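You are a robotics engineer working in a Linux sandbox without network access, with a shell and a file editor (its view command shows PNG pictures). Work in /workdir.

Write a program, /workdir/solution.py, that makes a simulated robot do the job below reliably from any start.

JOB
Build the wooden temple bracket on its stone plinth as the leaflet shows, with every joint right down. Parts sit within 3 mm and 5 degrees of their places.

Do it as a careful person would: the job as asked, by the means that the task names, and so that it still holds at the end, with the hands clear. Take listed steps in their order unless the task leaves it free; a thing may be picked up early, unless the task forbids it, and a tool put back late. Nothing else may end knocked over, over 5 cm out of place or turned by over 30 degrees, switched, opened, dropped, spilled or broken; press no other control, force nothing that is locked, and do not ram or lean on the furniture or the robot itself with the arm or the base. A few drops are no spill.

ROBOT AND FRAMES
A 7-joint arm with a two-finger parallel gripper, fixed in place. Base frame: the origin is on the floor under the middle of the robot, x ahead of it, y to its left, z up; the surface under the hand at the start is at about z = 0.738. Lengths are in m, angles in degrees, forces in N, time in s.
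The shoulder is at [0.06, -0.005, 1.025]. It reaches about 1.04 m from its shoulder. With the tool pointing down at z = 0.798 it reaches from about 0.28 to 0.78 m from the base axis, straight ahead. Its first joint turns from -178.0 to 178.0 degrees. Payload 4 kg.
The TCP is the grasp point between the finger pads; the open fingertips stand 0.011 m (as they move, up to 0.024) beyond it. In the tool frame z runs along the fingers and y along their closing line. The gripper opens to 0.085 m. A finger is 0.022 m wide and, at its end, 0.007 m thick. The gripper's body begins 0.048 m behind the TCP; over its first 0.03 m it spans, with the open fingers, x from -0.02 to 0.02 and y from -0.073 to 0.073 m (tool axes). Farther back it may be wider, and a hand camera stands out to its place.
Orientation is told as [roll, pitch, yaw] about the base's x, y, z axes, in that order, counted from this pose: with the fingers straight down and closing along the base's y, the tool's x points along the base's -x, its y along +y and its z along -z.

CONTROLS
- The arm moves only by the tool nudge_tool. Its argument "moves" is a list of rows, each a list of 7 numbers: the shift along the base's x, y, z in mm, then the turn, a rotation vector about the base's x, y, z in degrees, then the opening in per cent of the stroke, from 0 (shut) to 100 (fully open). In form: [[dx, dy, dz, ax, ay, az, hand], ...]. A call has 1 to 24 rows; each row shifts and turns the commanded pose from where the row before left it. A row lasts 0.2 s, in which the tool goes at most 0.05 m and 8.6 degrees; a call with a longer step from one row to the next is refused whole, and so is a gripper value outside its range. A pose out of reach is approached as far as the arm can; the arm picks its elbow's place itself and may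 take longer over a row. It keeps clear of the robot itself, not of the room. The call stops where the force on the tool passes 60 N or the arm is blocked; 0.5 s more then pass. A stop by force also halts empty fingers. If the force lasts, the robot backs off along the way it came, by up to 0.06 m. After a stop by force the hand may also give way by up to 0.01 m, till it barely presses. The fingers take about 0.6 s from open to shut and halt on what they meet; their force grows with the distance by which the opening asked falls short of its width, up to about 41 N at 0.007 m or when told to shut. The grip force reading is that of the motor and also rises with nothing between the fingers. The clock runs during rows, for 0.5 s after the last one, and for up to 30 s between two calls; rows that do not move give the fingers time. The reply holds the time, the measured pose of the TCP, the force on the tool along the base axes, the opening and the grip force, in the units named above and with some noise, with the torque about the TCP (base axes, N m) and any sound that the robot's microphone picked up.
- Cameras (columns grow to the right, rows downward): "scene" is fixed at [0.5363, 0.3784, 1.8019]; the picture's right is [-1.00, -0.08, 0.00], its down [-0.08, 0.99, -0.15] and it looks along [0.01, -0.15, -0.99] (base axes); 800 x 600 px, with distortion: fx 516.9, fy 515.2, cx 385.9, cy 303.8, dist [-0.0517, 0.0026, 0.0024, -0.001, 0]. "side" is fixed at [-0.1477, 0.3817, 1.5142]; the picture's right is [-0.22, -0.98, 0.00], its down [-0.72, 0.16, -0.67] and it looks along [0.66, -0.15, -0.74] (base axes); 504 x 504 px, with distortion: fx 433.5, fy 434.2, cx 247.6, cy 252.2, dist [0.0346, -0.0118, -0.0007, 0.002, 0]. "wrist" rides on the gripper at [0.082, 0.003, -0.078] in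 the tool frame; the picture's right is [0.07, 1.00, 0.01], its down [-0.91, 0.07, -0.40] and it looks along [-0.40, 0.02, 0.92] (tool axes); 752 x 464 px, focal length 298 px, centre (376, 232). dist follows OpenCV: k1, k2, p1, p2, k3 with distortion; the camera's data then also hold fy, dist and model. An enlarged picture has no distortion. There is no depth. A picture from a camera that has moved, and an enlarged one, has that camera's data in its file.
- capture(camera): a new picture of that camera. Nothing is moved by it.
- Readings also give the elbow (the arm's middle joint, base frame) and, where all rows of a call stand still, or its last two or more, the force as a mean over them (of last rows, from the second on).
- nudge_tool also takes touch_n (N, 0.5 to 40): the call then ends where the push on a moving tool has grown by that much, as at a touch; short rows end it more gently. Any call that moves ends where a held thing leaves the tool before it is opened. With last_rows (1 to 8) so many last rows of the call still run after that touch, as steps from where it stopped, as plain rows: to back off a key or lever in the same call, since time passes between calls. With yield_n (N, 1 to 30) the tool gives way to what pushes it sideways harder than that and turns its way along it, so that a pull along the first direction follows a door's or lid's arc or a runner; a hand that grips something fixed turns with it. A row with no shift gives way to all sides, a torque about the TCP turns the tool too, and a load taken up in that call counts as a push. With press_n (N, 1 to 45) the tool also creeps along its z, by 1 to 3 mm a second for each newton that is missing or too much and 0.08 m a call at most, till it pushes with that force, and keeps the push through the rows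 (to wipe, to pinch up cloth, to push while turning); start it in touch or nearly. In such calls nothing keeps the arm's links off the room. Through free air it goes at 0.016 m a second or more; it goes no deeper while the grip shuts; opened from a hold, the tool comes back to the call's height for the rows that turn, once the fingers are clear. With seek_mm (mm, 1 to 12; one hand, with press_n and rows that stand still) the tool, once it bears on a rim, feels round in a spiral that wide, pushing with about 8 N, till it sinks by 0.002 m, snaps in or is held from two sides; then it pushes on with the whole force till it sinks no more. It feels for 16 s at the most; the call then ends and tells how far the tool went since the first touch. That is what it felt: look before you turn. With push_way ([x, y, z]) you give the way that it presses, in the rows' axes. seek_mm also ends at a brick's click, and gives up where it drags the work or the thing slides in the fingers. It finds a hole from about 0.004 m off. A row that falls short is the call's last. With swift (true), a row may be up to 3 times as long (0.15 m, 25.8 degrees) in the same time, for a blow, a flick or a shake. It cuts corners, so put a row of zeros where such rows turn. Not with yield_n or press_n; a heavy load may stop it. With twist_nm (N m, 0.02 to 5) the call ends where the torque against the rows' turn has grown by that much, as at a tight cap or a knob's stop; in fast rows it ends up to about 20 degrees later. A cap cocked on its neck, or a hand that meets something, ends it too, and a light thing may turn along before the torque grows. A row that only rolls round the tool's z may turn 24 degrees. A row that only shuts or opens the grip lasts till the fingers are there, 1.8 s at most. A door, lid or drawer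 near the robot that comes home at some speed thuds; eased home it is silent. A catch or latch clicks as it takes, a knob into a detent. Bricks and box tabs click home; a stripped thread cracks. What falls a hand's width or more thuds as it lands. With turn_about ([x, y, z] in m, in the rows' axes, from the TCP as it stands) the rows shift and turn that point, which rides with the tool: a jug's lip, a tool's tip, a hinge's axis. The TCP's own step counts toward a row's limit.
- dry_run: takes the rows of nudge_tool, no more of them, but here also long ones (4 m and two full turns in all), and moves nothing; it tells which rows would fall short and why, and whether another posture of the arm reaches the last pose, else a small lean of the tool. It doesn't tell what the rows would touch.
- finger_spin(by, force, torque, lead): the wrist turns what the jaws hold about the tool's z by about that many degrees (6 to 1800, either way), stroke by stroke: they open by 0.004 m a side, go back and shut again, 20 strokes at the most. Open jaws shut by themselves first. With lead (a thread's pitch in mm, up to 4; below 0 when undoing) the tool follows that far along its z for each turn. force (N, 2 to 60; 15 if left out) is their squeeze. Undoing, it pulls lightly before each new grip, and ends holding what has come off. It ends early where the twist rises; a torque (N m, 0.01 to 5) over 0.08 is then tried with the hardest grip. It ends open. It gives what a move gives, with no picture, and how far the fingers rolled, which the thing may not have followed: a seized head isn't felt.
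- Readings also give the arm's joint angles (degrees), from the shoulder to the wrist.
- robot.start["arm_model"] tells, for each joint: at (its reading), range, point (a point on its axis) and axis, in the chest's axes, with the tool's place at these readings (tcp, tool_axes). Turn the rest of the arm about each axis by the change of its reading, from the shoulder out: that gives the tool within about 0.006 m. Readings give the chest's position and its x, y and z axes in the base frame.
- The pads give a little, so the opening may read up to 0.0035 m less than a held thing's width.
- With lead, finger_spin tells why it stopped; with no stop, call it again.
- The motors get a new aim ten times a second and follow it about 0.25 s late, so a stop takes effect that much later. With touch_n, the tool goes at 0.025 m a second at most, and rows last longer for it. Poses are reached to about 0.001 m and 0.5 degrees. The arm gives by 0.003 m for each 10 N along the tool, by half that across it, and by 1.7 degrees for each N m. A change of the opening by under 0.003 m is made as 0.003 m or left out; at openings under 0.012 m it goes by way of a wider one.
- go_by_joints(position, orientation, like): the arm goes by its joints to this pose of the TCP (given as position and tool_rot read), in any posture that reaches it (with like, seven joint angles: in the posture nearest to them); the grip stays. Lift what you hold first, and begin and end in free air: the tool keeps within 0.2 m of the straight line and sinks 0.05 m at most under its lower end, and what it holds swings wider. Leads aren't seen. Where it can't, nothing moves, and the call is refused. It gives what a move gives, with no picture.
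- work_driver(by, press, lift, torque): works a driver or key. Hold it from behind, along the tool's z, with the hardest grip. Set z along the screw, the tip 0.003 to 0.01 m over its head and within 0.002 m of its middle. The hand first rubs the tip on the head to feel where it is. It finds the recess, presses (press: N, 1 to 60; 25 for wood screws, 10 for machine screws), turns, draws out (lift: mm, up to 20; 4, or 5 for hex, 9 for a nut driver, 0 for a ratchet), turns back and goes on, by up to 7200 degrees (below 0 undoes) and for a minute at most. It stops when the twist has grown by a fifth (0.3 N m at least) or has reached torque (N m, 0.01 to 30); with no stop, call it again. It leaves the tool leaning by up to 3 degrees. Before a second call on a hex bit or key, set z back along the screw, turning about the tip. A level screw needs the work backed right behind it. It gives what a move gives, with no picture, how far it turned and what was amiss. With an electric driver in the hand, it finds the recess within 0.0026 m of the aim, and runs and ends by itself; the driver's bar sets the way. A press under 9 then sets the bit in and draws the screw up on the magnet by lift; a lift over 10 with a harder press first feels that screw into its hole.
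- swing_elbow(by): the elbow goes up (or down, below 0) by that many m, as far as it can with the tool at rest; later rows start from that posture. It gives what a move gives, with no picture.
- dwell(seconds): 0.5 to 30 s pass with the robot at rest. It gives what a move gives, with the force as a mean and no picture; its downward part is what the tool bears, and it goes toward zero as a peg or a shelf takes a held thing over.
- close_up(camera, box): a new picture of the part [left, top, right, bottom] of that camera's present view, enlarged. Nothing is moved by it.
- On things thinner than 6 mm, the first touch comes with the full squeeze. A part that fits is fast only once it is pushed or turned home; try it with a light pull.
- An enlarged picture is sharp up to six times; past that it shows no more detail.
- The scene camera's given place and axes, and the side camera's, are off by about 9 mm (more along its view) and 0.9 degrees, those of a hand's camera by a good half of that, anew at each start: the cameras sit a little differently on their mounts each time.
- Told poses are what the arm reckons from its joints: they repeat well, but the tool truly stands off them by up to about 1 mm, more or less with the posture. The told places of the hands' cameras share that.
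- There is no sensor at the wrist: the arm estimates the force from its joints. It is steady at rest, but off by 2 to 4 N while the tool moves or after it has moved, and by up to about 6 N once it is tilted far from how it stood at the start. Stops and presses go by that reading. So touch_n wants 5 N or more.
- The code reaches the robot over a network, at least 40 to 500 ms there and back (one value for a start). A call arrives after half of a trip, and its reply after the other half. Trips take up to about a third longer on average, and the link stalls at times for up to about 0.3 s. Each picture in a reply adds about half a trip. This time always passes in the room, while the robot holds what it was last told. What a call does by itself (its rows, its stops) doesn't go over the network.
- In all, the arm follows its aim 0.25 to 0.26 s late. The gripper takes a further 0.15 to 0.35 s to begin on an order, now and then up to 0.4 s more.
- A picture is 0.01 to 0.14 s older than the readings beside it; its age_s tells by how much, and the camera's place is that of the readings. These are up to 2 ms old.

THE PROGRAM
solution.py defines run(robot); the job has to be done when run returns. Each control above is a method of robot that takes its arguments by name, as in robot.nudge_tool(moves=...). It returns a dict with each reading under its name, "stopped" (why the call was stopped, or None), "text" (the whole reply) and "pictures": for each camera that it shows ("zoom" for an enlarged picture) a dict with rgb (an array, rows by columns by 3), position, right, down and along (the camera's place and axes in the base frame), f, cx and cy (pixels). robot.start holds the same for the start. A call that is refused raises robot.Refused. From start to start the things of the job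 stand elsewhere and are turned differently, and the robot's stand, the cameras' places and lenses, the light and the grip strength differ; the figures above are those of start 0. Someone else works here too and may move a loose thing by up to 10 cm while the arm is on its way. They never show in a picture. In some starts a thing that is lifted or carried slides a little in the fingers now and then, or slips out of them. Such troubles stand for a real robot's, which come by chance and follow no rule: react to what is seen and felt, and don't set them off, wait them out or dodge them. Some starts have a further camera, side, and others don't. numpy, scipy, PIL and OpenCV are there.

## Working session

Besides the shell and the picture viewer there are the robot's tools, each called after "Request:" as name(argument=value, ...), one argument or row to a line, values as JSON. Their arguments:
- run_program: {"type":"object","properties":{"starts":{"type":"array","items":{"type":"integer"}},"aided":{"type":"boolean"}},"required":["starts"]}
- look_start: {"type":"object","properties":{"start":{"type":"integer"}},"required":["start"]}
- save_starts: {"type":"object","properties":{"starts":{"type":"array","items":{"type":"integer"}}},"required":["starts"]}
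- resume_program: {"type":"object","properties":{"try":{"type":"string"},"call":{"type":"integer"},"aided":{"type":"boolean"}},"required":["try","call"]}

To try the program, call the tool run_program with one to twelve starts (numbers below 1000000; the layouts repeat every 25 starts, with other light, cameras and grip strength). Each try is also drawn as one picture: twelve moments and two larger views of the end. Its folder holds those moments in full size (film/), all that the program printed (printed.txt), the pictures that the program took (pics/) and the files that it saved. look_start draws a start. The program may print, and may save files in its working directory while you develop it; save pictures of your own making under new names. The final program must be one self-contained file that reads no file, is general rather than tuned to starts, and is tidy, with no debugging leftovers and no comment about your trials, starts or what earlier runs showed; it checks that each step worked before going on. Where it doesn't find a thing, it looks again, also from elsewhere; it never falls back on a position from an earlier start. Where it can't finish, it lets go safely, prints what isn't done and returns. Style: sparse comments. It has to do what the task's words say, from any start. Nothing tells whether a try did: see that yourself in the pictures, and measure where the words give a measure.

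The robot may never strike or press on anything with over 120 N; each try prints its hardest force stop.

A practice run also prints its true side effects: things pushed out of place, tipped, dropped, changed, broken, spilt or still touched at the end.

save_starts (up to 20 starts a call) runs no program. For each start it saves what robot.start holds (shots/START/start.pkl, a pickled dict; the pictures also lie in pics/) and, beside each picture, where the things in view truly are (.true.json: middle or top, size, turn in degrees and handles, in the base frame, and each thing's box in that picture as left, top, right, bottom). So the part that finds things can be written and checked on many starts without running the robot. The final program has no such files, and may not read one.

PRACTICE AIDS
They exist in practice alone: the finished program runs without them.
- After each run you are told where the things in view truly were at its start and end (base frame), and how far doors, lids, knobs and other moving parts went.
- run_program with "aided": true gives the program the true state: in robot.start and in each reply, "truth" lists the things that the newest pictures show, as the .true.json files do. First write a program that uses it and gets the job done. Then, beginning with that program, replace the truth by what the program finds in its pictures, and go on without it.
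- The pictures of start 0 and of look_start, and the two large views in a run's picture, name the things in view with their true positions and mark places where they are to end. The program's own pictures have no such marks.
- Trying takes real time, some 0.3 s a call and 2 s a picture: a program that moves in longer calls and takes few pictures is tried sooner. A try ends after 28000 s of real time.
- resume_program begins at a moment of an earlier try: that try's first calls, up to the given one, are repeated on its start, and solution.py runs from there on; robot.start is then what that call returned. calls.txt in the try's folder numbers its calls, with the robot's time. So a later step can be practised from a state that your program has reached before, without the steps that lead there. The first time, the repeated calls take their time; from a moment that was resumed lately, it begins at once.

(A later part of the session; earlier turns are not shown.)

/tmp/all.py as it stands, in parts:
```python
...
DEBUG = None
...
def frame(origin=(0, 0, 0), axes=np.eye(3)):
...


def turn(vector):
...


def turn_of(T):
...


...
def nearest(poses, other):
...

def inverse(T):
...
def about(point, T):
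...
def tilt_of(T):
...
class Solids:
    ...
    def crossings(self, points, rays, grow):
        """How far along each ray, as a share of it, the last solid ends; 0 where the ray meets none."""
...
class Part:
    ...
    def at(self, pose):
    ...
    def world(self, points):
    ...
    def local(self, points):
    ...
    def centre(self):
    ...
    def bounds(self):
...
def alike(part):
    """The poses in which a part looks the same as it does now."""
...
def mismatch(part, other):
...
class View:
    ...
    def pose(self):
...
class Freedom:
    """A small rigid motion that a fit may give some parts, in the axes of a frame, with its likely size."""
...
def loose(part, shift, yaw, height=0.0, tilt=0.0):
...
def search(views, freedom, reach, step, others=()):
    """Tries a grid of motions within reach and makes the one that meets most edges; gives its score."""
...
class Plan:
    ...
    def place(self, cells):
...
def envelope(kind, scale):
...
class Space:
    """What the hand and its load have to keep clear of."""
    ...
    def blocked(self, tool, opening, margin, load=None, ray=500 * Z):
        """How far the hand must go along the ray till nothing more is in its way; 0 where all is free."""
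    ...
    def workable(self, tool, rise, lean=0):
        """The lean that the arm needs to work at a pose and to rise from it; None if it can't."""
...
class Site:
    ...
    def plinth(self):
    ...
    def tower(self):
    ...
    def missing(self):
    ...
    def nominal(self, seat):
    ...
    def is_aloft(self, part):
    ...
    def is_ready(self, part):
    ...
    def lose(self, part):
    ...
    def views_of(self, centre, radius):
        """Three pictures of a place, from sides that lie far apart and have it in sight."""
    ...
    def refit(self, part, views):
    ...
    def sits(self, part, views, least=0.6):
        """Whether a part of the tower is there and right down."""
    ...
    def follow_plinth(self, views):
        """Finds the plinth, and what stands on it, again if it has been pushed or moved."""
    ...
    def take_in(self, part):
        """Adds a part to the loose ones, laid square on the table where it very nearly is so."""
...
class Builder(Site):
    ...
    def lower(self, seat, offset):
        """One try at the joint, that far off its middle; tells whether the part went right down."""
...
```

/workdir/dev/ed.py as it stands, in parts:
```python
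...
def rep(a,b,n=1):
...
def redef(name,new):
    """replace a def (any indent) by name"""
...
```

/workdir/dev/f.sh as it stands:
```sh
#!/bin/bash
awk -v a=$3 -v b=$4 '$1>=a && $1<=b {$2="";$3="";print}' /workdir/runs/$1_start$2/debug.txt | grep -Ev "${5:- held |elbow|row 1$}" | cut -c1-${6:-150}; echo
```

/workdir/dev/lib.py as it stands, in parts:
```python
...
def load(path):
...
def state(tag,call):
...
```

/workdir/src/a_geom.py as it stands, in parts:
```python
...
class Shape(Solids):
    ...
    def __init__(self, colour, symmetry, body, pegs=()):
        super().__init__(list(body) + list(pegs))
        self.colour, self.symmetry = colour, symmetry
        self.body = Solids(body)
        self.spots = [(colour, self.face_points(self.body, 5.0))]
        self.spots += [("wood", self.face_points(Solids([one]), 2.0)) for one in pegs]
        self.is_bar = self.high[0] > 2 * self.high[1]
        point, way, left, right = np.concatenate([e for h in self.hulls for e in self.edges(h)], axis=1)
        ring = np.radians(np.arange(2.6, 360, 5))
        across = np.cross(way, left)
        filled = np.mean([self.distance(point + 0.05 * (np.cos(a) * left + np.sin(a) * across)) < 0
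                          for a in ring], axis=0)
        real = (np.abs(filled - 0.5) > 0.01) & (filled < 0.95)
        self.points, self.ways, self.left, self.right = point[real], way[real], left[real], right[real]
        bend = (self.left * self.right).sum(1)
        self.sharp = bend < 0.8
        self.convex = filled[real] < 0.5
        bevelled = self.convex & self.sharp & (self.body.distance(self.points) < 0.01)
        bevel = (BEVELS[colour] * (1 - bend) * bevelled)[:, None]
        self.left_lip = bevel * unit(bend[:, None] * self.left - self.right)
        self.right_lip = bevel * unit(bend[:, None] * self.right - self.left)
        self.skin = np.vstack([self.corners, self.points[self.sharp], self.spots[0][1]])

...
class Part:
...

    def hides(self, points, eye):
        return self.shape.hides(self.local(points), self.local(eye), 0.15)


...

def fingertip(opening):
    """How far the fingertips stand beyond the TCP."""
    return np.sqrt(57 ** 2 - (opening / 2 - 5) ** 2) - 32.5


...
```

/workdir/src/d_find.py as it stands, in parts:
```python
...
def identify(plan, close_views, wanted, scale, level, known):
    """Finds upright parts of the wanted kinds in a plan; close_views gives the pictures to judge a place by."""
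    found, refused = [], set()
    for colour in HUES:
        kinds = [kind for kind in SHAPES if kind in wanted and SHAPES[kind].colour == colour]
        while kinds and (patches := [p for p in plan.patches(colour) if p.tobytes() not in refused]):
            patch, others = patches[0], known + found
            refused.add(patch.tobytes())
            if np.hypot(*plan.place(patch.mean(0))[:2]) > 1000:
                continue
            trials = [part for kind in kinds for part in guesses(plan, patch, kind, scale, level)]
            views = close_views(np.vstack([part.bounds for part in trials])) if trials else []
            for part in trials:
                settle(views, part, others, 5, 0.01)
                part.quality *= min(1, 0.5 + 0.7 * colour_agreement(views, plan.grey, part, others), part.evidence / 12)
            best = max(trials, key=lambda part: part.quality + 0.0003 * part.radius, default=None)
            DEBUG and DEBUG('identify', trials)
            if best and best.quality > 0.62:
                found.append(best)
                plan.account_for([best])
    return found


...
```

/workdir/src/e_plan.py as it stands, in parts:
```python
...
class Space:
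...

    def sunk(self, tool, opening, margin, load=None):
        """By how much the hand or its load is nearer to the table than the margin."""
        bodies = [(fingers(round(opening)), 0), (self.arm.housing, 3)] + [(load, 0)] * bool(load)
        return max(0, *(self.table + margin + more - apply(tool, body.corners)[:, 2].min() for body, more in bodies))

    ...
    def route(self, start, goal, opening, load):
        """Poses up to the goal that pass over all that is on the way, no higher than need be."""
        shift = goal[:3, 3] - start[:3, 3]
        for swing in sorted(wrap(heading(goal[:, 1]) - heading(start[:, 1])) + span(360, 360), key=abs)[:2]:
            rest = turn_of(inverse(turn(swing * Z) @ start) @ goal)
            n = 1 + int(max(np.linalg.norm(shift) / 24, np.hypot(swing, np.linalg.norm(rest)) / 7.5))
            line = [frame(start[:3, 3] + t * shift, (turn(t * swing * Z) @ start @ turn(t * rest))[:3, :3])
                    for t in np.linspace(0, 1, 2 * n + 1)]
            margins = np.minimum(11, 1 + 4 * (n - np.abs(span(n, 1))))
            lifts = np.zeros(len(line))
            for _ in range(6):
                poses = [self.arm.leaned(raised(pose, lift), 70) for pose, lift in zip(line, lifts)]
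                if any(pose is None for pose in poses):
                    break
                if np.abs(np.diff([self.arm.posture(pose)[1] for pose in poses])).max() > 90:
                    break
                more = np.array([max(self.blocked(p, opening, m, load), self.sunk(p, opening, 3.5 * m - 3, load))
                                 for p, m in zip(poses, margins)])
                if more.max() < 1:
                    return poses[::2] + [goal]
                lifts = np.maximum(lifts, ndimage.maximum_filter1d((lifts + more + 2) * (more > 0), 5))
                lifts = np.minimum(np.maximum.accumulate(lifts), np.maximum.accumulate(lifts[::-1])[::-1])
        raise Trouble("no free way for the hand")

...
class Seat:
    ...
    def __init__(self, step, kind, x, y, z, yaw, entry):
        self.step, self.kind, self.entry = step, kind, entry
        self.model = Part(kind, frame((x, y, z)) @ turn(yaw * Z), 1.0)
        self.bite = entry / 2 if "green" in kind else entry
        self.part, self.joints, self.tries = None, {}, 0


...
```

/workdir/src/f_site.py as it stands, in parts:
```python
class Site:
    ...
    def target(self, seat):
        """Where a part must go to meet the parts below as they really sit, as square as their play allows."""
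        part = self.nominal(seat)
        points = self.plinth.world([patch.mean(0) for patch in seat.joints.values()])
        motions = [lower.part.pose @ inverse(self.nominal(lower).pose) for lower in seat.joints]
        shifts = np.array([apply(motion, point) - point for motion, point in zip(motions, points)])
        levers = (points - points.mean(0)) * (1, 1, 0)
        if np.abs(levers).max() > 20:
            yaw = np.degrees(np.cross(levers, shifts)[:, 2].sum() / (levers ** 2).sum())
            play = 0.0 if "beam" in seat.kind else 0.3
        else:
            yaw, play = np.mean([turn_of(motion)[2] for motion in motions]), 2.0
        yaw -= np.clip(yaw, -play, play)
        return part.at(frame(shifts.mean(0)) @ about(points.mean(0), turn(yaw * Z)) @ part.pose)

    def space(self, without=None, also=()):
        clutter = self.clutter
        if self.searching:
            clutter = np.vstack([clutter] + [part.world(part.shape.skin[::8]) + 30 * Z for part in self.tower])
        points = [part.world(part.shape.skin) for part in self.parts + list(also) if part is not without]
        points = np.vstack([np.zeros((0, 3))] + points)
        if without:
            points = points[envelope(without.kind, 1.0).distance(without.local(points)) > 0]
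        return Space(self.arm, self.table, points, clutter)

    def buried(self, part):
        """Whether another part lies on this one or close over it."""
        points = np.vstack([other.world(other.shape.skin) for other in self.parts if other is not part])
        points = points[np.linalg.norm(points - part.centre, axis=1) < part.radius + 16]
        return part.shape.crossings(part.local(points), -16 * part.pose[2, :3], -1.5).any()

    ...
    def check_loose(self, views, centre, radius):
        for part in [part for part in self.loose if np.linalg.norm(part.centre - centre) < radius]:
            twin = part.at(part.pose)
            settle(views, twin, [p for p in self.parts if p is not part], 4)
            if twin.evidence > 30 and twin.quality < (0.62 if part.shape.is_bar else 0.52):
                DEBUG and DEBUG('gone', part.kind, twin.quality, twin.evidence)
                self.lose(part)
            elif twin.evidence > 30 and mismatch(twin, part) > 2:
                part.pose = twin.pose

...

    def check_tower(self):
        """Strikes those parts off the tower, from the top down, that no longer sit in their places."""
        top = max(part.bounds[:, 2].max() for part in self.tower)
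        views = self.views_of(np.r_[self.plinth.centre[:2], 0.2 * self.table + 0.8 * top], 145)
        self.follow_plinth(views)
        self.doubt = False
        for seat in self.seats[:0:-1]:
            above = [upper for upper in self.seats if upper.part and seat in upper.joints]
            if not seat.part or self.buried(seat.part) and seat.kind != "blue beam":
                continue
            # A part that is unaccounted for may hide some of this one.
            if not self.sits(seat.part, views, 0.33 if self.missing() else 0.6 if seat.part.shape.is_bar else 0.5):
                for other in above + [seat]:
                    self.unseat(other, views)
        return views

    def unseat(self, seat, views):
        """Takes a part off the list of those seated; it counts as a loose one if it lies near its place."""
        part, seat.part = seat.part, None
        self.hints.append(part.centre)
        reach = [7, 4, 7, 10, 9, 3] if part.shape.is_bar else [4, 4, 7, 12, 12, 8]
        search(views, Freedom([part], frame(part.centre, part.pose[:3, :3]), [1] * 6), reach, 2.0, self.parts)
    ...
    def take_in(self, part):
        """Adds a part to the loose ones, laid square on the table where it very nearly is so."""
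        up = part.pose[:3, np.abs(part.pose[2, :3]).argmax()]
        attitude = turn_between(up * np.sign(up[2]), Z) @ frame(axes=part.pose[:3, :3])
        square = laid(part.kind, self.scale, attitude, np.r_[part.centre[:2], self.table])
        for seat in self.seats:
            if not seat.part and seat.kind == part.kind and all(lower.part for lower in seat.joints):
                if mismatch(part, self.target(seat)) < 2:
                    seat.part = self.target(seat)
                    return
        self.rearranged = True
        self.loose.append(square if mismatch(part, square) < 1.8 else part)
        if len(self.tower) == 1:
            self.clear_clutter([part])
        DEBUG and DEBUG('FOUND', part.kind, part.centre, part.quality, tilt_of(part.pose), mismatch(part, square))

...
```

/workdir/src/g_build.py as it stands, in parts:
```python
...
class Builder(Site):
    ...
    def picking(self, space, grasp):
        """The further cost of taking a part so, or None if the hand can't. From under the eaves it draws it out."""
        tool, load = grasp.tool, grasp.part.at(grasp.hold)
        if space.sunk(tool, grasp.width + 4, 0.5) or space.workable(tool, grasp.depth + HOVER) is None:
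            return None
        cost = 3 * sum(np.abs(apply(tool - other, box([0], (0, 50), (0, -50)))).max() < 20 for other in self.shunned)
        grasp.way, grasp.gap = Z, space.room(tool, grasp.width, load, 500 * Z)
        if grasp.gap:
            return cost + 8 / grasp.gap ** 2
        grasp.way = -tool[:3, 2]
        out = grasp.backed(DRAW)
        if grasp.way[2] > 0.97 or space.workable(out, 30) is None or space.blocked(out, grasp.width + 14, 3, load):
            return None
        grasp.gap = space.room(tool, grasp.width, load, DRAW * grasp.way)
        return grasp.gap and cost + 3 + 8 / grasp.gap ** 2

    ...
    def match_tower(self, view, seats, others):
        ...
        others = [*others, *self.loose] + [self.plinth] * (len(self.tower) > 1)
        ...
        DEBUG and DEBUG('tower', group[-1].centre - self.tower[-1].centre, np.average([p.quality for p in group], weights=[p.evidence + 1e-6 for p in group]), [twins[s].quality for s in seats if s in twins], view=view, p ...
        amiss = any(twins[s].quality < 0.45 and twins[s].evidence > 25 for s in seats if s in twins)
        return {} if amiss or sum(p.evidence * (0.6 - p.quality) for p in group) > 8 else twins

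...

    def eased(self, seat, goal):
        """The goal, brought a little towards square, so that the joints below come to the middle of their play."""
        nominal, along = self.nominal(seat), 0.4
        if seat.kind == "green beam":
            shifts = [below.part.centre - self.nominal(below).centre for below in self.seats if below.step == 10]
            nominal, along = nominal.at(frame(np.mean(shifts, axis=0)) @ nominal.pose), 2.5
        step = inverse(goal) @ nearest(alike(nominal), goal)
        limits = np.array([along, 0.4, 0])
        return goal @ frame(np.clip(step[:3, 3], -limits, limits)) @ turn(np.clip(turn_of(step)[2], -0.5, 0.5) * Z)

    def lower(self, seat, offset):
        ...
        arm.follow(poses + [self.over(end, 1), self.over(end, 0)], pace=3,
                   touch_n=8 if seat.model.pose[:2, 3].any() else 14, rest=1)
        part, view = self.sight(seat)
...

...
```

View /workdir/runs/026_start36/film.png

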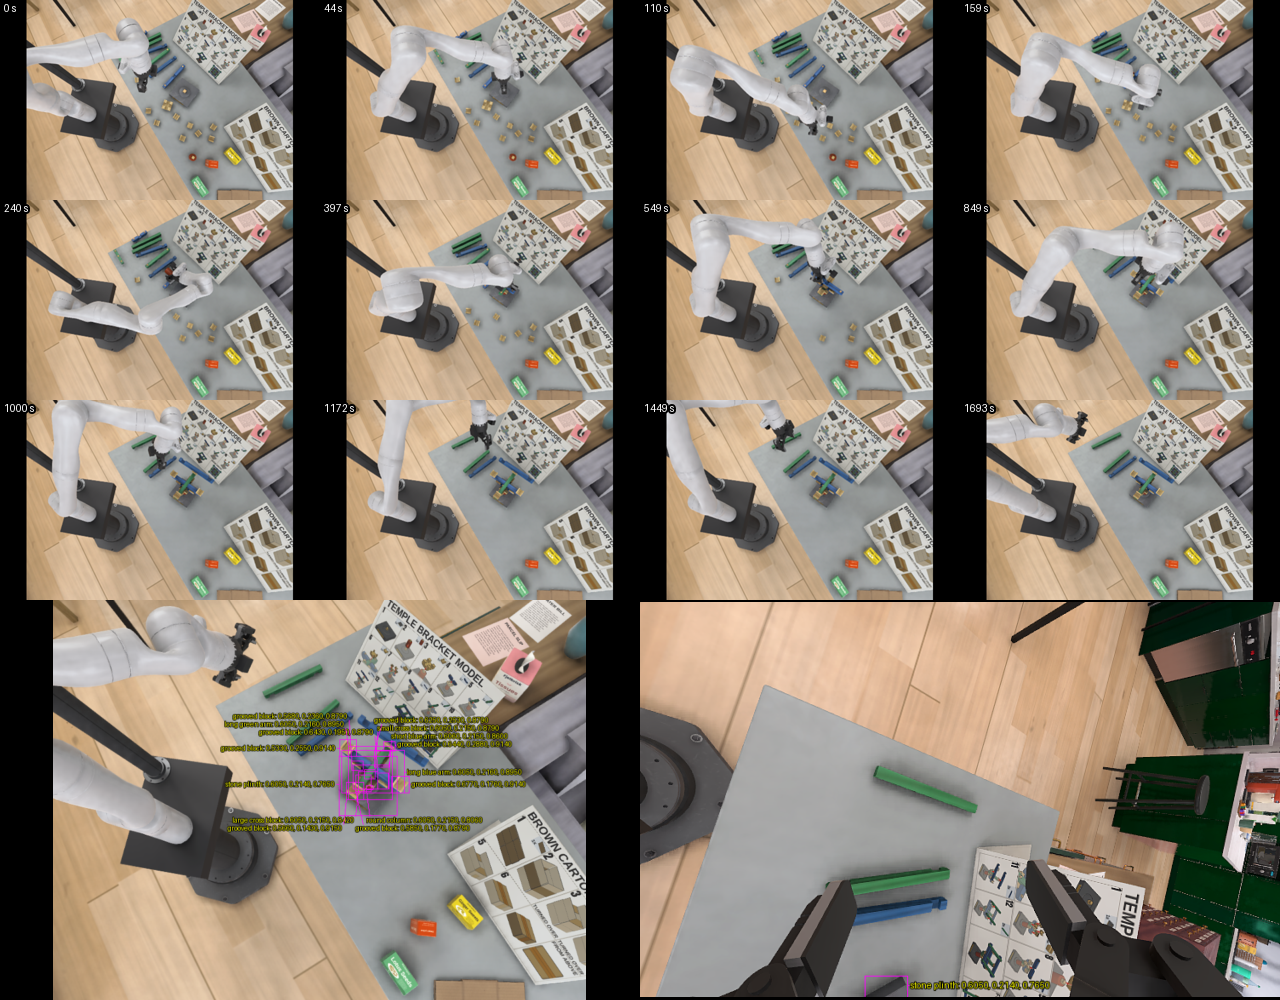

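View /workdir/runs/026_start36/v070_tower.jpg

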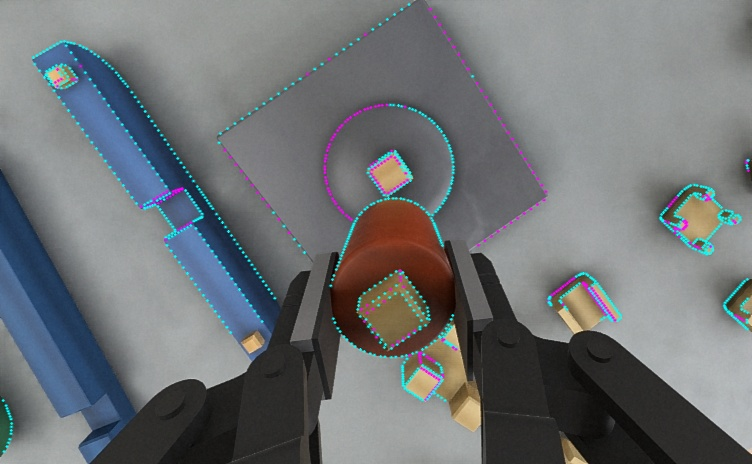

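```bash
cd /workdir; dev/f.sh 026 36 70 92 "row 1$" 170; python dev/calls.py 026_start36 70 82 | cut -c1-170; grep -h -A3 "plan column" runs/02[26]*/debug.txt >/dev/null; for d in runs/02[26]*; do grep -m1 " tower " $d/debug.txt | awk '{printf "%s ", $NF}'; done; echo; ls runs/026_start36/pics | sed -n 36,52p | tr '\n' ' '
```

```text
70   held [ 0.32 0.37 -0.32] [-0.21 -0.08 0.15] (0.96)
70   sight ([13.26 23.4 30.44] [-0.13 0.39 -0.15]) F [-0.4 -0.7 -1.3]
70   tower [-0.23 -0.47 -0. ] 0.53 (0.53)
70   TROUBLE the tower is not as it was
71   opening 37.40 37.40 [577.7 198.9 858.1]
73   held [ 0.06 0.11 -0.18] [-0.02 -0.03 -0.18] (0.99)
88   fitted 0.69 [ 0.1 -0.32 0. ] ([0.1 0.4 0.26] [-0.28 -0.21 -0.18] [ 0.18 -0.18 -0.49]) (0.70)
88   === plan column [465.15 355.34 772.13] (7 24.02 15.00 [-9.49 -0. 52.16])
90   locate column [-3.27 1.59 -0.01] 0.16
91   TROUBLE the column is not where it was
91   examine [465.15 355.34 772.13] (column)

71 nudge 4 t 126.4 [577.7 198.9 858.1] err [-1.1  0.2  0.4] [ 0.1 -0.1  0. ] F [-0.6, -0.5, -1.4] o 0.0374 24.5 [ 11  36 -13  97   9  33   5]  
72 nudge 13 t 129.8 [461.4 352.6 815.1] err [-0.8 -0.3 -0.1] [-0.1 -0.3 -0. ] F [-0.8, -1.1, -0.9] o 0.0374 24.9 [ 41  38  -2 103  11  24 -21]  
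74 nudge 2 t 131.0 [461.8 352.9 813.2] err [-0.  -0.5  5.8] [ 0.1 -0.2  0. ] F [-2.4, -2.8, 8.9] o 0.0374 24.7 [ 41  38  -3 103  11  24 -21]  
75 nudge 2 t 132.1 [461.9 352.9 813.2] err [ 0.4 -0.6  7.9] [ 0.2 -0.2  0.1] F [-3.1, -3.7, 12.5] o 0.0374 25.2 [ 41  38  -3 103  11  24 -21]  
76 nudge 2 t 133.1 [461.9 353.  813.1] err [ 0.6 -0.6  9.6] [ 0.3 -0.5  0. ] F [-2.3, -3.5, 13.5] o 0.0374 25.0 [ 41  38  -3 104  11  24 -21]  
77 nudge 2 t 134.2 [462.2 353.  812.9] err [ 1.2 -0.6 11.2] [ 0.5 -0.6  0. ] F [-3.1, -4.5, 16.6] o 0.0374 24.6 [ 41  38  -3 104  11  24 -21]  
78 nudge 9 t 136.6 [464.3 354.8 800.4] err [ 3.7  1.2 14.5] [ 1.  -1.2  0.1] F [0.8, -3.1, 21.1] o 0.0371 24.3 [ 41  39  -2 104  11  21 -21]  
79 nudge 2 t 138.6 [464.3 354.8 800.4] err [ 3.7  1.2 14.5] [ 0.9 -1.1  0.1] F [1.0, 0.2, 0.2] o 0.0472 0.1 [ 41  39  -2 104  11  21 -21]  
80 nudge 6 t 140.4 [459.9 353.1 821. ] err [-0.7 -0.5  0.1] [-0.1  0.  -0. ] F [-0.2, -0.6, -2.0] o 0.0472 0.1 [ 41  37  -3 103  11  26 -21]  
81 nudge 1 t 141.4 [459.7 353.1 820.6] err [-0.9 -0.5 -0.3] [-0.1  0.  -0. ] F [0.0, -0.6, -2.0] o 0.0472 0.0 [ 41  37  -3 103  11  26 -21]  
82 nudge 14 t 144.8 [661.8 244.8 923.6] err [-0.7 -0.5 -0.6] [ 0.  -0.   0.1] F [-0.4, 0.2, -2.2] o 0.0853 0.1 [20 54 -5 43  4 83 -2]  
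(0.73) (0.76) (0.71) (0.83) (0.72) (0.74) (0.80) (0.70) (0.72) (0.80) (0.73) (0.70) (0.71) (0.66) (0.63) (0.65) (0.62) (0.53) (0.74) (0.58) (0.58) (0.77) 
036_wrist.png 039_wrist.json 039_wrist.png 041_wrist.json 041_wrist.png 044_wrist.json 044_wrist.png 046_wrist.json 046_wrist.png 050_scene.json 050_scene.png 052_scene.json 052_scene.png 053_zoom.json 053_zoom.png 054_zoom.json 054_zoom.png 
```

```bash
cd /workdir; for s in 27 28 30 31 32 34 37 38 47; do echo "# $s"; grep fitted runs/026_start$s/debug.txt | tail -2 | sed 's/.*) (/(/' | sed 's/0\././g'; done; for s in 32 41; do grep -E "SEATED (blue|green) beam" runs/026_start$s/debug.txt; done
```

```text
# 27
(.55 .97 .79 .65 .72 .73 .76 .61 .72 .52 .88 .91 .86 .86 .88 .72 .92 .94 .96)
(.54 .98 .76 .73 .80 .69 .79 .50 .71 .54 .88 .91 .84 .76 .86 .71 .91 .95 .95 .93)
# 28
(.51 1.00 .88 .93 .85 .90 .94 .94 .92 .89 .97 .99 .97 .90 .94 .92 .94 .95 .97)
(.65 1.00 .87 .92 .85 .91 .96 .94 .91 .90 .98 .99 .97 .92 .95 .90 .97 .98 .94 .97)
# 30
(.67 .94 .93 .82 .96 .84 .96 .92 .79 .95 .91 .94 .95 .90 .94 .91 .93 .96 .97)
(.66 .83 .97 .91 .90 .88 .93 .99 .85 .95 .92 .90 .91 .93 .95 .91 .95 .98 .98 .99)
# 31
(.73 1.00 .83 .75 .87 .86 .89 .92 .87 .84 .93 .96 .93 .89 .92 .97 .95 .96 .97)
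(.44 .93 .82 .73 .89 .87 .80 .89 .94 .79 .92 .93 .90 .94 .93 .84 .93 .95 .99 .97)
# 32
(.51 .97 .91 .79 .69 .87 .91 .77 .67 .92 .92 .90 .91 .85 .93 .88 .92 .92 .96)
(.53 .99 .93 .92 .96 .85 .96 .89 .75 .86 .91 .85 .86 .13 .93 .84 .92 .95 .97 .97)
# 34
(.65 .96 .89 .89 .95 .95 .80 .94 .95 .92 .93 .97 .89 .89 .89 .93 .95 .95 .99)
(.66 .98 .92 .89 .82 .94 .90 .96 .88 .79 .95 .93 .89 .91 .88 .89 .95 .93 .99 .97)
# 37
(.43 .99 .89 .93 .79 .83 .90 .93 .80 .93 .96 .92 .97 .92 .83 .93 .96 .95 .95)
(.44 .94 .95 .85 .93 .86 .87 .88 .80 .94 .98 .92 .94 .85 .88 .97 .96 .94 .96 .99)
# 38
(.25 .17 .42 .44 .35 .17 .48 .06 .27 .41 .27 .31 .34 .32 .19 .29)
(.24 .23 .36 .32 .31 .15 .27 .15 .30 .39 .18 .35 .33 .27 .24 .28)
# 47
(.68 .98 .96 .83 .94 .88 .88 .93 .95 .85 .94 .95 .91 .91 .92 .93 .97 .96 .99)
(.66 .98 .95 .85 .89 .89 .85 .94 .96 .86 .93 .96 .92 .91 .93 .92 .94 .94 .99 .95)
369  625  655 SEATED blue beam [-0.03 -1.2   0.  ] -0.15
387  658  690 SEATED blue beam [-0.38 -1.2  -0.  ] -0.15
404  687  735 SEATED green beam [-0.19 -0.63 -0.  ] -0.31
509  928  900 SEATED blue beam [ 0.74 -1.21  0.  ] -0.22
527  960  942 SEATED green beam [ 1.12 -0.42 -0.  ] 0.26
385  637  703 SEATED blue beam [1.34 2.8  0.  ] 0.53
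403  664  734 SEATED blue beam [ 0.39  2.85 -0.  ] -0.44
422  700  774 SEATED green beam [-2.7   0.03  0.  ] 0.56
```

```bash
cd /workdir; python - <<'E'
import re,glob
import numpy as np
for d in sorted(glob.glob('runs/026*')):
    out=[]
    for l in open(d+'/debug.txt'):
        if 'SEATED' in l:
            v=list(map(float,l.split('[')[1].split(']')[0].split())); out.append('%.1f'%np.hypot(*v[:2]))
        if 'INSPECT' in l: out.append('\n    I '+' '.join('%.1f'%float(x) for x in l.split('[')[1].split(']')[0].split()))
    print(d[-2:],'  ',' '.join(out))
E
dev/f.sh 026 41 60 425 "held|elbow|row 1$|locate|gripped|plan| tower |sight" 100 | head -30; cat runs/026_start27/printed.txt | tail -5 | cut -c1-1500
```

```text
25    0.4 0.4 0.4 0.3 0.7 0.6 0.9 1.2 0.9 0.9 1.0 0.9 0.5 0.7 1.5 0.3 0.4 
    I 0.0 0.1 0.3 0.6 0.7 0.8 0.6 0.6 1.3 0.5 0.7 0.8 0.6 0.4 1.6 0.7 1.1
27    0.3 0.4 0.8 0.7 1.0 0.3 0.2 0.7 0.2 0.4 0.7 0.9 0.1 0.4 1.4 0.7 2.6 0.9 1.0 
    I 0.0 0.7 0.6 0.3 0.4 0.6 0.8 0.3 0.4 1.2 1.0 0.7 1.3 1.0 0.4 1.4 0.7 2.2 1.9 1.5
28    0.1 0.2 0.8 0.7 0.3 0.8 0.4 0.4 0.6 0.7 0.5 1.0 0.2 0.2 0.6 0.4 0.9 0.2 0.6 
    I 0.0 0.2 0.3 0.1 0.2 0.1 0.1 0.2 0.2 0.2 0.4 0.3 0.3 0.3 0.4 0.7 0.4 0.8 0.4 0.6
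30    0.4 0.3 0.9 0.2 0.6 1.0 1.4 1.2 1.4 1.1 1.3 1.6 2.4 1.1 1.9 0.4 2.7 2.2 1.8 
    I 0.0 0.5 0.7 0.9 1.0 1.2 0.9 1.1 1.0 0.8 1.3 1.5 0.8 1.7 1.4 1.8 1.4 1.7 2.0 0.9
31    0.6 0.8 0.9 1.1 0.3 0.7 1.2 1.5 0.7 0.5 0.9 2.1 0.7 2.0 0.4 1.8 1.6 1.5 1.5 
    I 0.0 0.6 0.3 0.4 0.8 0.7 0.7 0.5 0.7 0.7 0.7 0.6 1.3 0.7 0.8 0.6 1.2 1.6 1.2 1.1
32    0.4 0.5 0.3 0.3 0.3 0.2 0.8 0.5 0.4 0.9 0.3 0.7 1.1 0.9 1.2 1.2 1.3 0.7 1.4 1.2 
    I 0.0 0.2 0.2 0.4 0.6 1.0 0.2 0.9 0.6 1.3 1.5 1.2 1.4 2.7 0.9 1.7 1.1 3.0 1.7 2.4
34    0.1 0.2 0.5 0.6 1.0 0.3 0.6 0.3 0.4 0.5 0.5 0.6 0.5 0.7 0.6 1.0 0.6 0.7 0.2 
    I 0.0 0.1 0.3 0.5 0.5 0.4 0.0 0.3 0.5 0.6 0.4 0.3 0.1 0.8 0.7 1.0 0.9 0.5 0.6 0.6
36    0.4 0.6 0.4 0.5 0.8 0.8 1.5 0.2 0.9 0.1 0.3 0.8 0.7 0.4 0.3 0.1 
    I 0.0 0.4 0.2 0.5 0.4 0.2 0.2 0.7 0.7 0.6 0.3 0.3 0.4 0.7 0.7 0.3 0.4
37    0.1 0.2 0.4 0.7 0.8 0.8 0.6 0.4 0.9 1.0 0.7 1.1 1.0 0.6 0.8 2.1 0.8 2.0 1.9 
    I 0.0 0.3 0.5 0.5 0.8 0.9 0.4 0.9 1.3 0.6 1.3 1.1 1.4 2.0 1.6 1.0 2.0 2.1 1.7 2.2
38    0.1 0.2 0.8 0.6 0.6 0.3 0.7 1.1 1.0 0.8 1.0 1.0 1.3 0.9 1.0 
    I 0.0 0.4 0.5 0.8 0.9 0.9 0.5 1.4 1.0 1.7 0.6 0.4 0.6 1.6 1.7 2.1
41    0.4 1.0 1.8 1.6 1.9 2.6 1.2 2.0 1.8 2.2 2.7 3.3 2.4 2.6 2.4 3.1 2.9 2.7
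47    0.4 0.5 0.2 0.7 0.3 0.9 0.8 0.6 0.9 1.0 0.7 1.0 1.7 0.7 0.9 1.0 0.6 0.4 0.5 
    I 0.0 0.1 0.5 0.7 0.8 0.7 0.6 0.9 0.5 0.6 0.6 0.1 0.6 0.8 0.2 0.3 0.4 0.6 0.7 0.5
86   sits column 0.96 102.50 [ 0.03 -0.03 0.05] 0.10
86   SEATED column [-0.07 -0.41 -0. ] -0.10
106   sits large cross block 0.91 173.00 [0. 0.03 0.07] 0.15
106   SEATED large cross block [ 0.35 -0.89 -0. ] 0.30
123   sits short blue arm 0.93 160.00 [-0.04 0.01 -0.33] -0.16
123   SEATED short blue arm [-0.87 -1.56 -0. ] -0.35
141   sits short green arm 0.95 159.00 [-0.03 -0.03 -0.11] -0.06
141   SEATED short green arm [-1.54 0.18 -0. ] 0.06
160   sits small cross block 0.90 85.50 [ 0.03 -0. 0.21] 0.26
160   SEATED small cross block [ 0.01 -1.86 -0. ] -0.13
177   sits grooved block 0.91 84.00 [ 0.01 -0.06 0.22] 0.34
177   SEATED grooved block [-1.34 -2.22 0. ] -0.31
196   sits grooved block 0.92 84.00 [-0.04 0.03 -0.22] -0.19
196   SEATED grooved block [-0.8 -0.84 -0. ] 0.30
215   sits grooved block 0.92 84.00 [0.05 0.06 0.35] 0.37
215   SEATED grooved block [-1.88 0.81 0. ] -0.09
232   sits grooved block 0.93 84.00 [-0.01 -0.04 -0.08] -0.00
232   SEATED grooved block [-1.81 0.25 -0. ] -0.16
250   sits long blue arm 0.92 169.00 [ 0.05 -0.09 -0.62] 0.21
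250   SEATED long blue arm [-0.7 -2.09 -0. ] -0.13
254   TROUBLE the long green arm is not where it was
254   examine [440.25 362.42 752.27] (long green arm)
270   fitted 0.76 [-0.65 -0.1 -0. ] ([-0.29 -0.01 0.84] [-0. -0.12 0.39] [0.31 0.13 0.36]) (0.54 0.9
270   sits long blue arm 0.88 636.00 [ 0.01 -0.02 0.03] 0.25
277   recognise 3569 ((0.93 0) (0.17 71) (0.16 109))
277   FOUND long green arm [440.53 362.47 752.87] 0.93 0.31 1.14
294   sits long green arm 0.97 115.25 [0.12 0.11 0.51] 0.89
294   SEATED long green arm [-2.46 1. -0. ] -0.10
312   sits grooved block 0.91 89.50 [ 0.03 -0.06 0.02] 0.21
312   SEATED grooved block [-2.73 1.91 0. ] -0.17
464  the hand was stopped on its way
551  the hand was stopped on its way
619 END 0
```

```bash
cd /workdir/dev; cat > /tmp/a.py <<'E'
from lib import *
for tag,calls in (('26:41',(250,277,422,430)),('26:37',(9999,))):
  for c in calls:
    b=state(tag,c)
    print(tag,b.call,'plinth',b.plinth.pose[:3,3],'tilt',tilt_of(b.plinth.pose), b.plinth.pose[:2,2]*180)
    print(' '.join('%.1f,%.1f'%tuple((s.part.pose-b.nominal(s).pose)[:2,3]) for s in b.seats if s.part))
E
PYTHONPATH=. python /tmp/a.py
```

```text
Traceback (most recent call last):
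  File "/tmp/a.py", line 1, in <module>
    from lib import *
  File "/workdir/dev/lib.py", line 3, in <module>
    from mont import mont
  File "/workdir/dev/mont.py", line 1, in <module>
    import sys,cv2,numpy as np
ModuleNotFoundError: No module named 'cv2'
```

```bash
cd /workdir/dev; echo $PYTHONPATH; cp /tmp/a.py t6.py; python t6.py
```

```text
26:41 250 plinth [609.96 301.74 736.38] tilt 0.0 [ 0. -0.]
0.0,0.0 -1.2,-0.8 -1.2,-0.8 -1.9,-0.8 -2.0,-1.1 -1.9,-1.3 -2.4,-0.6 -1.6,-1.0 -2.3,-1.1 -1.8,-1.4 -2.1,-1.0
26:41 277 plinth [609.96 301.74 736.38] tilt 0.0 [ 0. -0.]
0.0,0.0 -0.5,-0.2 -0.7,-0.3 -1.2,-0.2 -1.3,-0.5 -1.4,-0.8 -1.6,-0.3 -1.2,-0.5 -1.7,-0.5 -1.2,-0.8 -1.6,-0.5
26:41 422 plinth [609.96 301.74 736.38] tilt 0.0 [ 0. -0.]
0.0,0.0 -1.4,-0.9 -1.3,-0.8 -2.0,-0.7 -2.2,-1.2 -2.1,-1.0 -2.1,-1.0 -1.7,-1.1 -2.1,-1.3 -2.3,-0.7 -2.5,-0.8 -2.7,-1.1 -2.2,-1.1 -2.2,-0.5 -2.5,-2.1 -2.7,-0.8 -3.2,-1.4 -1.2,-2.9 -2.1,-1.9
26:41 430 plinth [609.96 301.74 736.38] tilt 0.0 [ 0. -0.]
0.0,0.0 -0.6,-0.4 -0.6,-0.4 -1.3,-0.3 -1.4,-0.6 -1.5,-0.5 -1.6,-0.7 -0.9,-0.7 -1.4,-0.8 -1.5,-0.1 -1.8,-0.4 -1.9,-0.6 -1.7,-0.6 -1.2,-0.0 -1.6,-1.6 -2.0,-0.8 -2.3,-1.1
26:37 451 plinth [568.22 362.07 743.91] tilt 0.0 [0. 0.]
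0.0,0.0 0.1,-0.3 0.4,-0.3 0.4,-0.3 0.7,-0.2 0.9,0.1 0.4,-0.0 0.6,0.6 1.2,-0.2 0.5,0.2 1.3,0.1 1.1,0.1 1.0,-0.9 2.0,0.4 1.6,0.1 0.5,0.8 2.0,0.0 2.1,0.3 1.7,0.1 2.2,0.4
```

```bash
cd /workdir; for s in 27 30 37; do n=$(grep "SEATED blue beam" runs/026_start$s/debug.txt | tail -1 | awk '{print $1}'); dev/f.sh 026 $s $((n-18)) $n "elbow|row 1$|locate|gripped" 130; done; for s in 32 41 27 30 37 28; do ls runs/026_start$s/pics | grep -c 000_side; done
```

```text
445   held [-0.23 0.38 1.62] [-0. 0.25 0.05] (0.98)
445   sight ([ 1.08 0.85 21.78] [0.04 0.31 0.21]) F [-2.5 1.6 0.1]
445   tower [-0.52 0.7 -0. ] 0.92 (0.00)
451   held [-0.01 0.02 0.07] [-0. -0.02 -0.01] (0.98)
451   sight ([ 0.4 -0.1 10.31] [-0.08 -0.13 0.16]) F [-2.3 2.7 -1.3]
453   held [ 0.01 -0.01 0.09] [-0. 0.03 -0.01] (0.97)
453   sight ([-0.43 -0.35 0.21] [-0.06 -0.09 0.19]) F [-1.5 -0.2 -0.7]
453   tower [-0.17 0.58 -0. ] 0.93 (1.00)
456   tower [-0.75 0.74 -0. ] 0.90 (0.85 0.89)
456   sits blue beam 0.95 158.25 [-0. -0.2 -1.22] -0.88
456   SEATED blue beam [2.44 0.78 0. ] 0.17
456   === plan green beam [333.34 396.33 743.17] (7 12.69 15.00 [-32.29 0. 25.74])

341   tower [-0.03 0.7 -0. ] 0.95 (0.89 0.94)
341   sits blue beam 0.98 171.75 [ 0.31 -0.11 -0.76] -0.67
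341   SEATED blue beam [0. 0.4 0. ] -0.14
341   === plan blue beam [373.94 489.47 759.68] (7 10.82 15.00 [-36.38 -0. 28.7 ])
350   held [-0.09 -0.11 -1.13] [-0.03 -0.8 0.17] (0.96)
350   sight ([-0.79 -1.22 25.93] [-0.2 0.87 -0.16]) F [0.8 0. 1.3]
350   tower [-0.9 -1.82 -0. ] 0.95 (0.00)
353   held [-0.03 -0.02 0.43] [-0.02 0.25 0.01] (0.94)
353   sight ([-0.06 0.16 11.37] [-0.12 -0.14 -0.23]) F [ 0.6 -0.8 2.3]
355   held [-0.03 -0.01 0.21] [-0.01 0.14 -0.01] (0.94)
355   sight ([-0.4 0.04 -0.27] [-0.12 -0.24 -0.24]) F [1.4 0.3 1.6]
355   tower [-0.01 -0.15 -0. ] 0.96 (0.00)
358   tower [-0.1 -0.05 -0. ] 0.94 (0.95 0.93)
358   sits blue beam 0.96 104.50 [ 0.13 -0.01 -0.71] 0.46
358   SEATED blue beam [-0.11 2.69 -0. ] 0.21
358   === plan green beam [260.13 500.66 759.68] (7 14.06 15.00 [-35.54 0. 25.57])

390   held [-0.19 0.41 0.08] [ 0.04 -1.18 -0.09] (0.98)
390   sight ([ 0.31 0.46 23.77] [1.44 0.56 0.33]) F [-1.6 -0.1 -1.3]
390   tower [ 0.65 0.37 -0. ] 0.89 (0.00)
395   held [-0.05 0.1 0.44] [ 0.04 0.16 -0.05] (0.99)
395   sight ([ 0.62 0.52 11.11] [ 0.66 -0.28 -0.08]) F [-1.2 0.6 -0.7]
397   held [-0.01 0.06 0.32] [ 0.04 0.18 -0.04] (0.98)
397   sight ([ 0.12 -0.26 -0.33] [ 0.04 -0.08 0.01]) F [-0.8 0.4 0.5]
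397   tower [ 0.03 -0.1 -0. ] 0.90 (0.00)
400   tower [ 0.34 -0.18 -0. ] 0.90 (0.97 0.92)
400   sits blue beam 0.98 101.00 [0.1 0.04 0.11] 2.30
400   SEATED blue beam [0.12 0.84 0. ] -0.03
400   === plan green beam [307.21 674.23 754.42] (7 13.66 15.00 [-34.6 0. 25.62])

2
2
2
2
2
2
```

```bash
cd /workdir/dev; cat > e.py <<'E'
from ed import *
# shapes: how well a part's edges match when it is there
rep('''        self.is_bar = self.high[0] > 2 * self.high[1]
''','''        self.is_bar = self.high[0] > 2 * self.high[1]
        self.fair_match = 0.38 if colour == "stone" else 0.6 if self.is_bar else 0.52
''')
rep('''        amiss = any(twins[s].quality < 0.45 and twins[s].evidence > 25 for s in seats if s in twins)
        return {} if amiss or sum(p.evidence * (0.6 - p.quality) for p in group) > 8 else twins''',
'''        amiss = any(p.quality < 0.8 * p.shape.fair_match and p.evidence > 25 for s, p in twins.items() if s in seats)
        return {} if amiss or sum(p.evidence * (p.shape.fair_match - p.quality) for p in group) > 8 else twins''')
rep('twin.quality < (0.62 if part.shape.is_bar else 0.52)','twin.quality < part.shape.fair_match')
# duplicates
rep('''            if best and best.quality > 0.62:
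''','''            if best and best.quality > 0.62 and not any(other.holds(best.centre) for other in others):
''')
rep('''    def hides(self, points, eye):
        return self.shape.hides(''','''    def holds(self, point):
        return (np.abs(self.local(point) - self.shape.middle) < self.shape.high - self.shape.middle).all()

    def hides(self, points, eye):
        return self.shape.hides(''')
rep('''        self.loose.append(square if mismatch(part, square) < 1.8 else part)
        if len(self.tower) == 1:
''','''        self.loose.append(square if mismatch(part, square) < 1.8 else part)
        if self.is_ready(self.loose[-1]):
''')
# eaves
rep('''    def sunk(self, tool''','''    def roofed(self, part):
        """Whether some of the tower hangs over a part, or nearly."""
        high = (self.doubt == 0) & (self.points[:, 2] > max(self.table + 75, part.bounds[:, 2].max() + 25))
        return envelope(part.kind, 1.0).crossings(part.local(self.points[high]), -500 * part.pose[2, :3], 7).any()

    def sunk(self, tool''')
rep('''        if grasp.gap:
            return cost + 8''','''        if grasp.gap and not space.roofed(grasp.part):
            return cost + 8''')
rep('''        if grasp.way[2] > 0.97 or space.workable(out, 30) is None or space.blocked(out, grasp.width + 14, 3, load):
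''','''        if (grasp.way[2] > 0.97 or space.workable(out, 30) is None
                or space.blocked(out, grasp.width + 14, 3, load) or space.roofed(load.at(out @ load.pose))):
''')
rep('''                lifts = np.maximum(lifts, ndimage.maximum_filter1d((lifts + more + 2) * (more > 0), 5))
                lifts = np.minimum(np.maximum.accumulate(lifts), np.maximum.accumulate(lifts[::-1])[::-1])
''','''                heights = slope + np.maximum(lifts, ndimage.maximum_filter1d((lifts + more + 2) * (more > 0), 5))
                lifts = np.minimum(np.maximum.accumulate(heights), np.maximum.accumulate(heights[::-1])[::-1]) - slope
''')
rep('''            lifts = np.zeros(len(line))
''','''            lifts, slope = np.zeros(len(line)), np.linspace(0, shift[2], len(line))
''')
redef('space','''
    def space(self, without=None, also=()):
        clutter = self.clutter
        # A part that is unaccounted for may lie anywhere on the tower.
        if self.searching:
            ghosts = [self.nominal(seat) for seat in self.seats if seat.part or seat.tries]
            clutter = np.vstack([clutter] + [part.world(part.shape.skin[::8]) + 30 * Z for part in ghosts])
        points = [part.world(part.shape.skin) for part in self.parts + list(also) if part is not without]
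        points = np.vstack([np.zeros((0, 3))] + points)
        if without:
            points = points[~without.holds(points)]
        return Space(self.arm, self.table, points, clutter)
''')
rep('''    def holds(self, point):
        return (np.abs(self.local(point) - self.shape.middle) < self.shape.high - self.shape.middle).all()
''','''    def holds(self, points):
        return (np.abs(self.local(points) - self.shape.middle) <= self.shape.high - self.shape.middle).all(-1)
''')
redef('buried','''
    def buried(self, part):
        """Whether another part lies on this one or close over it."""
        return any(cover(part, other) > cover(other, part) for other in self.parts)
''')
rep('''def fingertip(opening):''','''def cover(part, other):
    """How many points of the other part are close over this one."""
    points = other.world(other.shape.skin)
    points = points[np.linalg.norm(points - part.centre, axis=1) < part.radius + 16]
    return np.count_nonzero(part.shape.crossings(part.local(points), -16 * part.pose[2, :3], -1.5))


def fingertip(opening):''')
rep('''        yaw -= np.clip(yaw, -play, play)
        return part.at(frame(shifts.mean(0)) @ about(points.mean(0), turn(yaw * Z)) @ part.pose)
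''','''        yaw -= np.clip(yaw, -play, play)
        shift, along = shifts.mean(0), part.pose[:3, 0]
        if seat.kind == "blue beam":
            shift += along * (along @ (self.shift_of(seat.step - 1) - shift))
        return part.at(frame(shift) @ about(points.mean(0), turn(yaw * Z)) @ part.pose)

    def shift_of(self, step):
        """How far the parts of a step sit off their nominal places."""
        shifts = [seat.part.centre - self.nominal(seat).centre for seat in self.seats if seat.step == step and seat.part]
        return np.mean(shifts or [0 * Z], axis=0)
''')
redef('eased','''
    def eased(self, seat, goal):
        """The goal, brought towards square, so that the joints below come to the middle of their play."""
        nominal, shift = self.nominal(seat), self.shift_of(10) if "beam" in seat.kind else self.shift_of(2) / 2
        step = inverse(goal) @ frame(shift) @ nearest(alike(nominal), goal)
        limits = np.array([2.5, 0.4, 0] if seat.kind == "green beam" else [1, 1, 0] if seat.central else [0.4, 0.4, 0])
        return goal @ frame(np.clip(step[:3, 3], -limits, limits)) @ turn(np.clip(turn_of(step)[2], -0.5, 0.5) * Z)
''')
rep('''        self.bite = entry''','''        self.central = not (x or y)
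        self.bite = entry''')
rep('touch_n=8 if seat.model.pose[:2, 3].any() else 14','touch_n=14 if seat.central else 8')
redef('check_tower','''
    def check_tower(self):
        """Strikes those parts off the tower that no longer sit in their places, and counts in those that do again."""
        top = max(part.bounds[:, 2].max() for part in self.tower)
        views = self.views_of(np.r_[self.plinth.centre[:2], 0.2 * self.table + 0.8 * top], 145)
        self.follow_plinth(views)
        self.doubt, unsure = False, [part for part in self.loose if self.is_aloft(part)]
        for seat in self.seats[1:]:
            if not seat.part:
                continue
            hidden = self.buried(seat.part)
            least = 0.33 if hidden or self.missing() else seat.part.shape.fair_match
            if not (all(lower.part for lower in seat.joints) and self.sits(seat.part, views, least)):
                DEBUG and DEBUG('TROUBLE', 'unseat', seat.kind)
                unsure.append(seat.part)
                self.loose.append(seat.part)
                seat.part = None
        for part in unsure:
            self.relocate(part, views)
        return views
''')
redef('unseat','''
    def relocate(self, part, views):
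        """Looks for a part on the tower near its last known place."""
        self.lose(part)
        reach = [7, 4, 7, 10, 9, 3] if part.shape.is_bar else [4, 4, 7, 12, 12, 8]
        search(views, Freedom([part], frame(part.centre, part.pose[:3, :3]), [1] * 6), reach, 2.0, self.parts)
        twin = self.refit(part, views)
        if twin.quality > 0.7:
            self.take_in(twin)
''')
E
python e.py; grep -n "sits(" ../src/*.py; grep -h " sits " ../runs/026_start{27,28,30,31,34,37,47}/debug.txt | awk '{print $5,$6,$NF}' | awk '$NF>1.8' | head -30
```

```text
../src/f_site.py:271:    def sits(self, part, views, least=0.6):
../src/f_site.py:319:            if not (all(lower.part for lower in seat.joints) and self.sits(seat.part, views, least)):
../src/g_build.py:291:        if not (self.see_tower(view, [seat, *seat.joints]) and self.sits(part, [view])):
blue beam 1.91
blue beam 2.30
```

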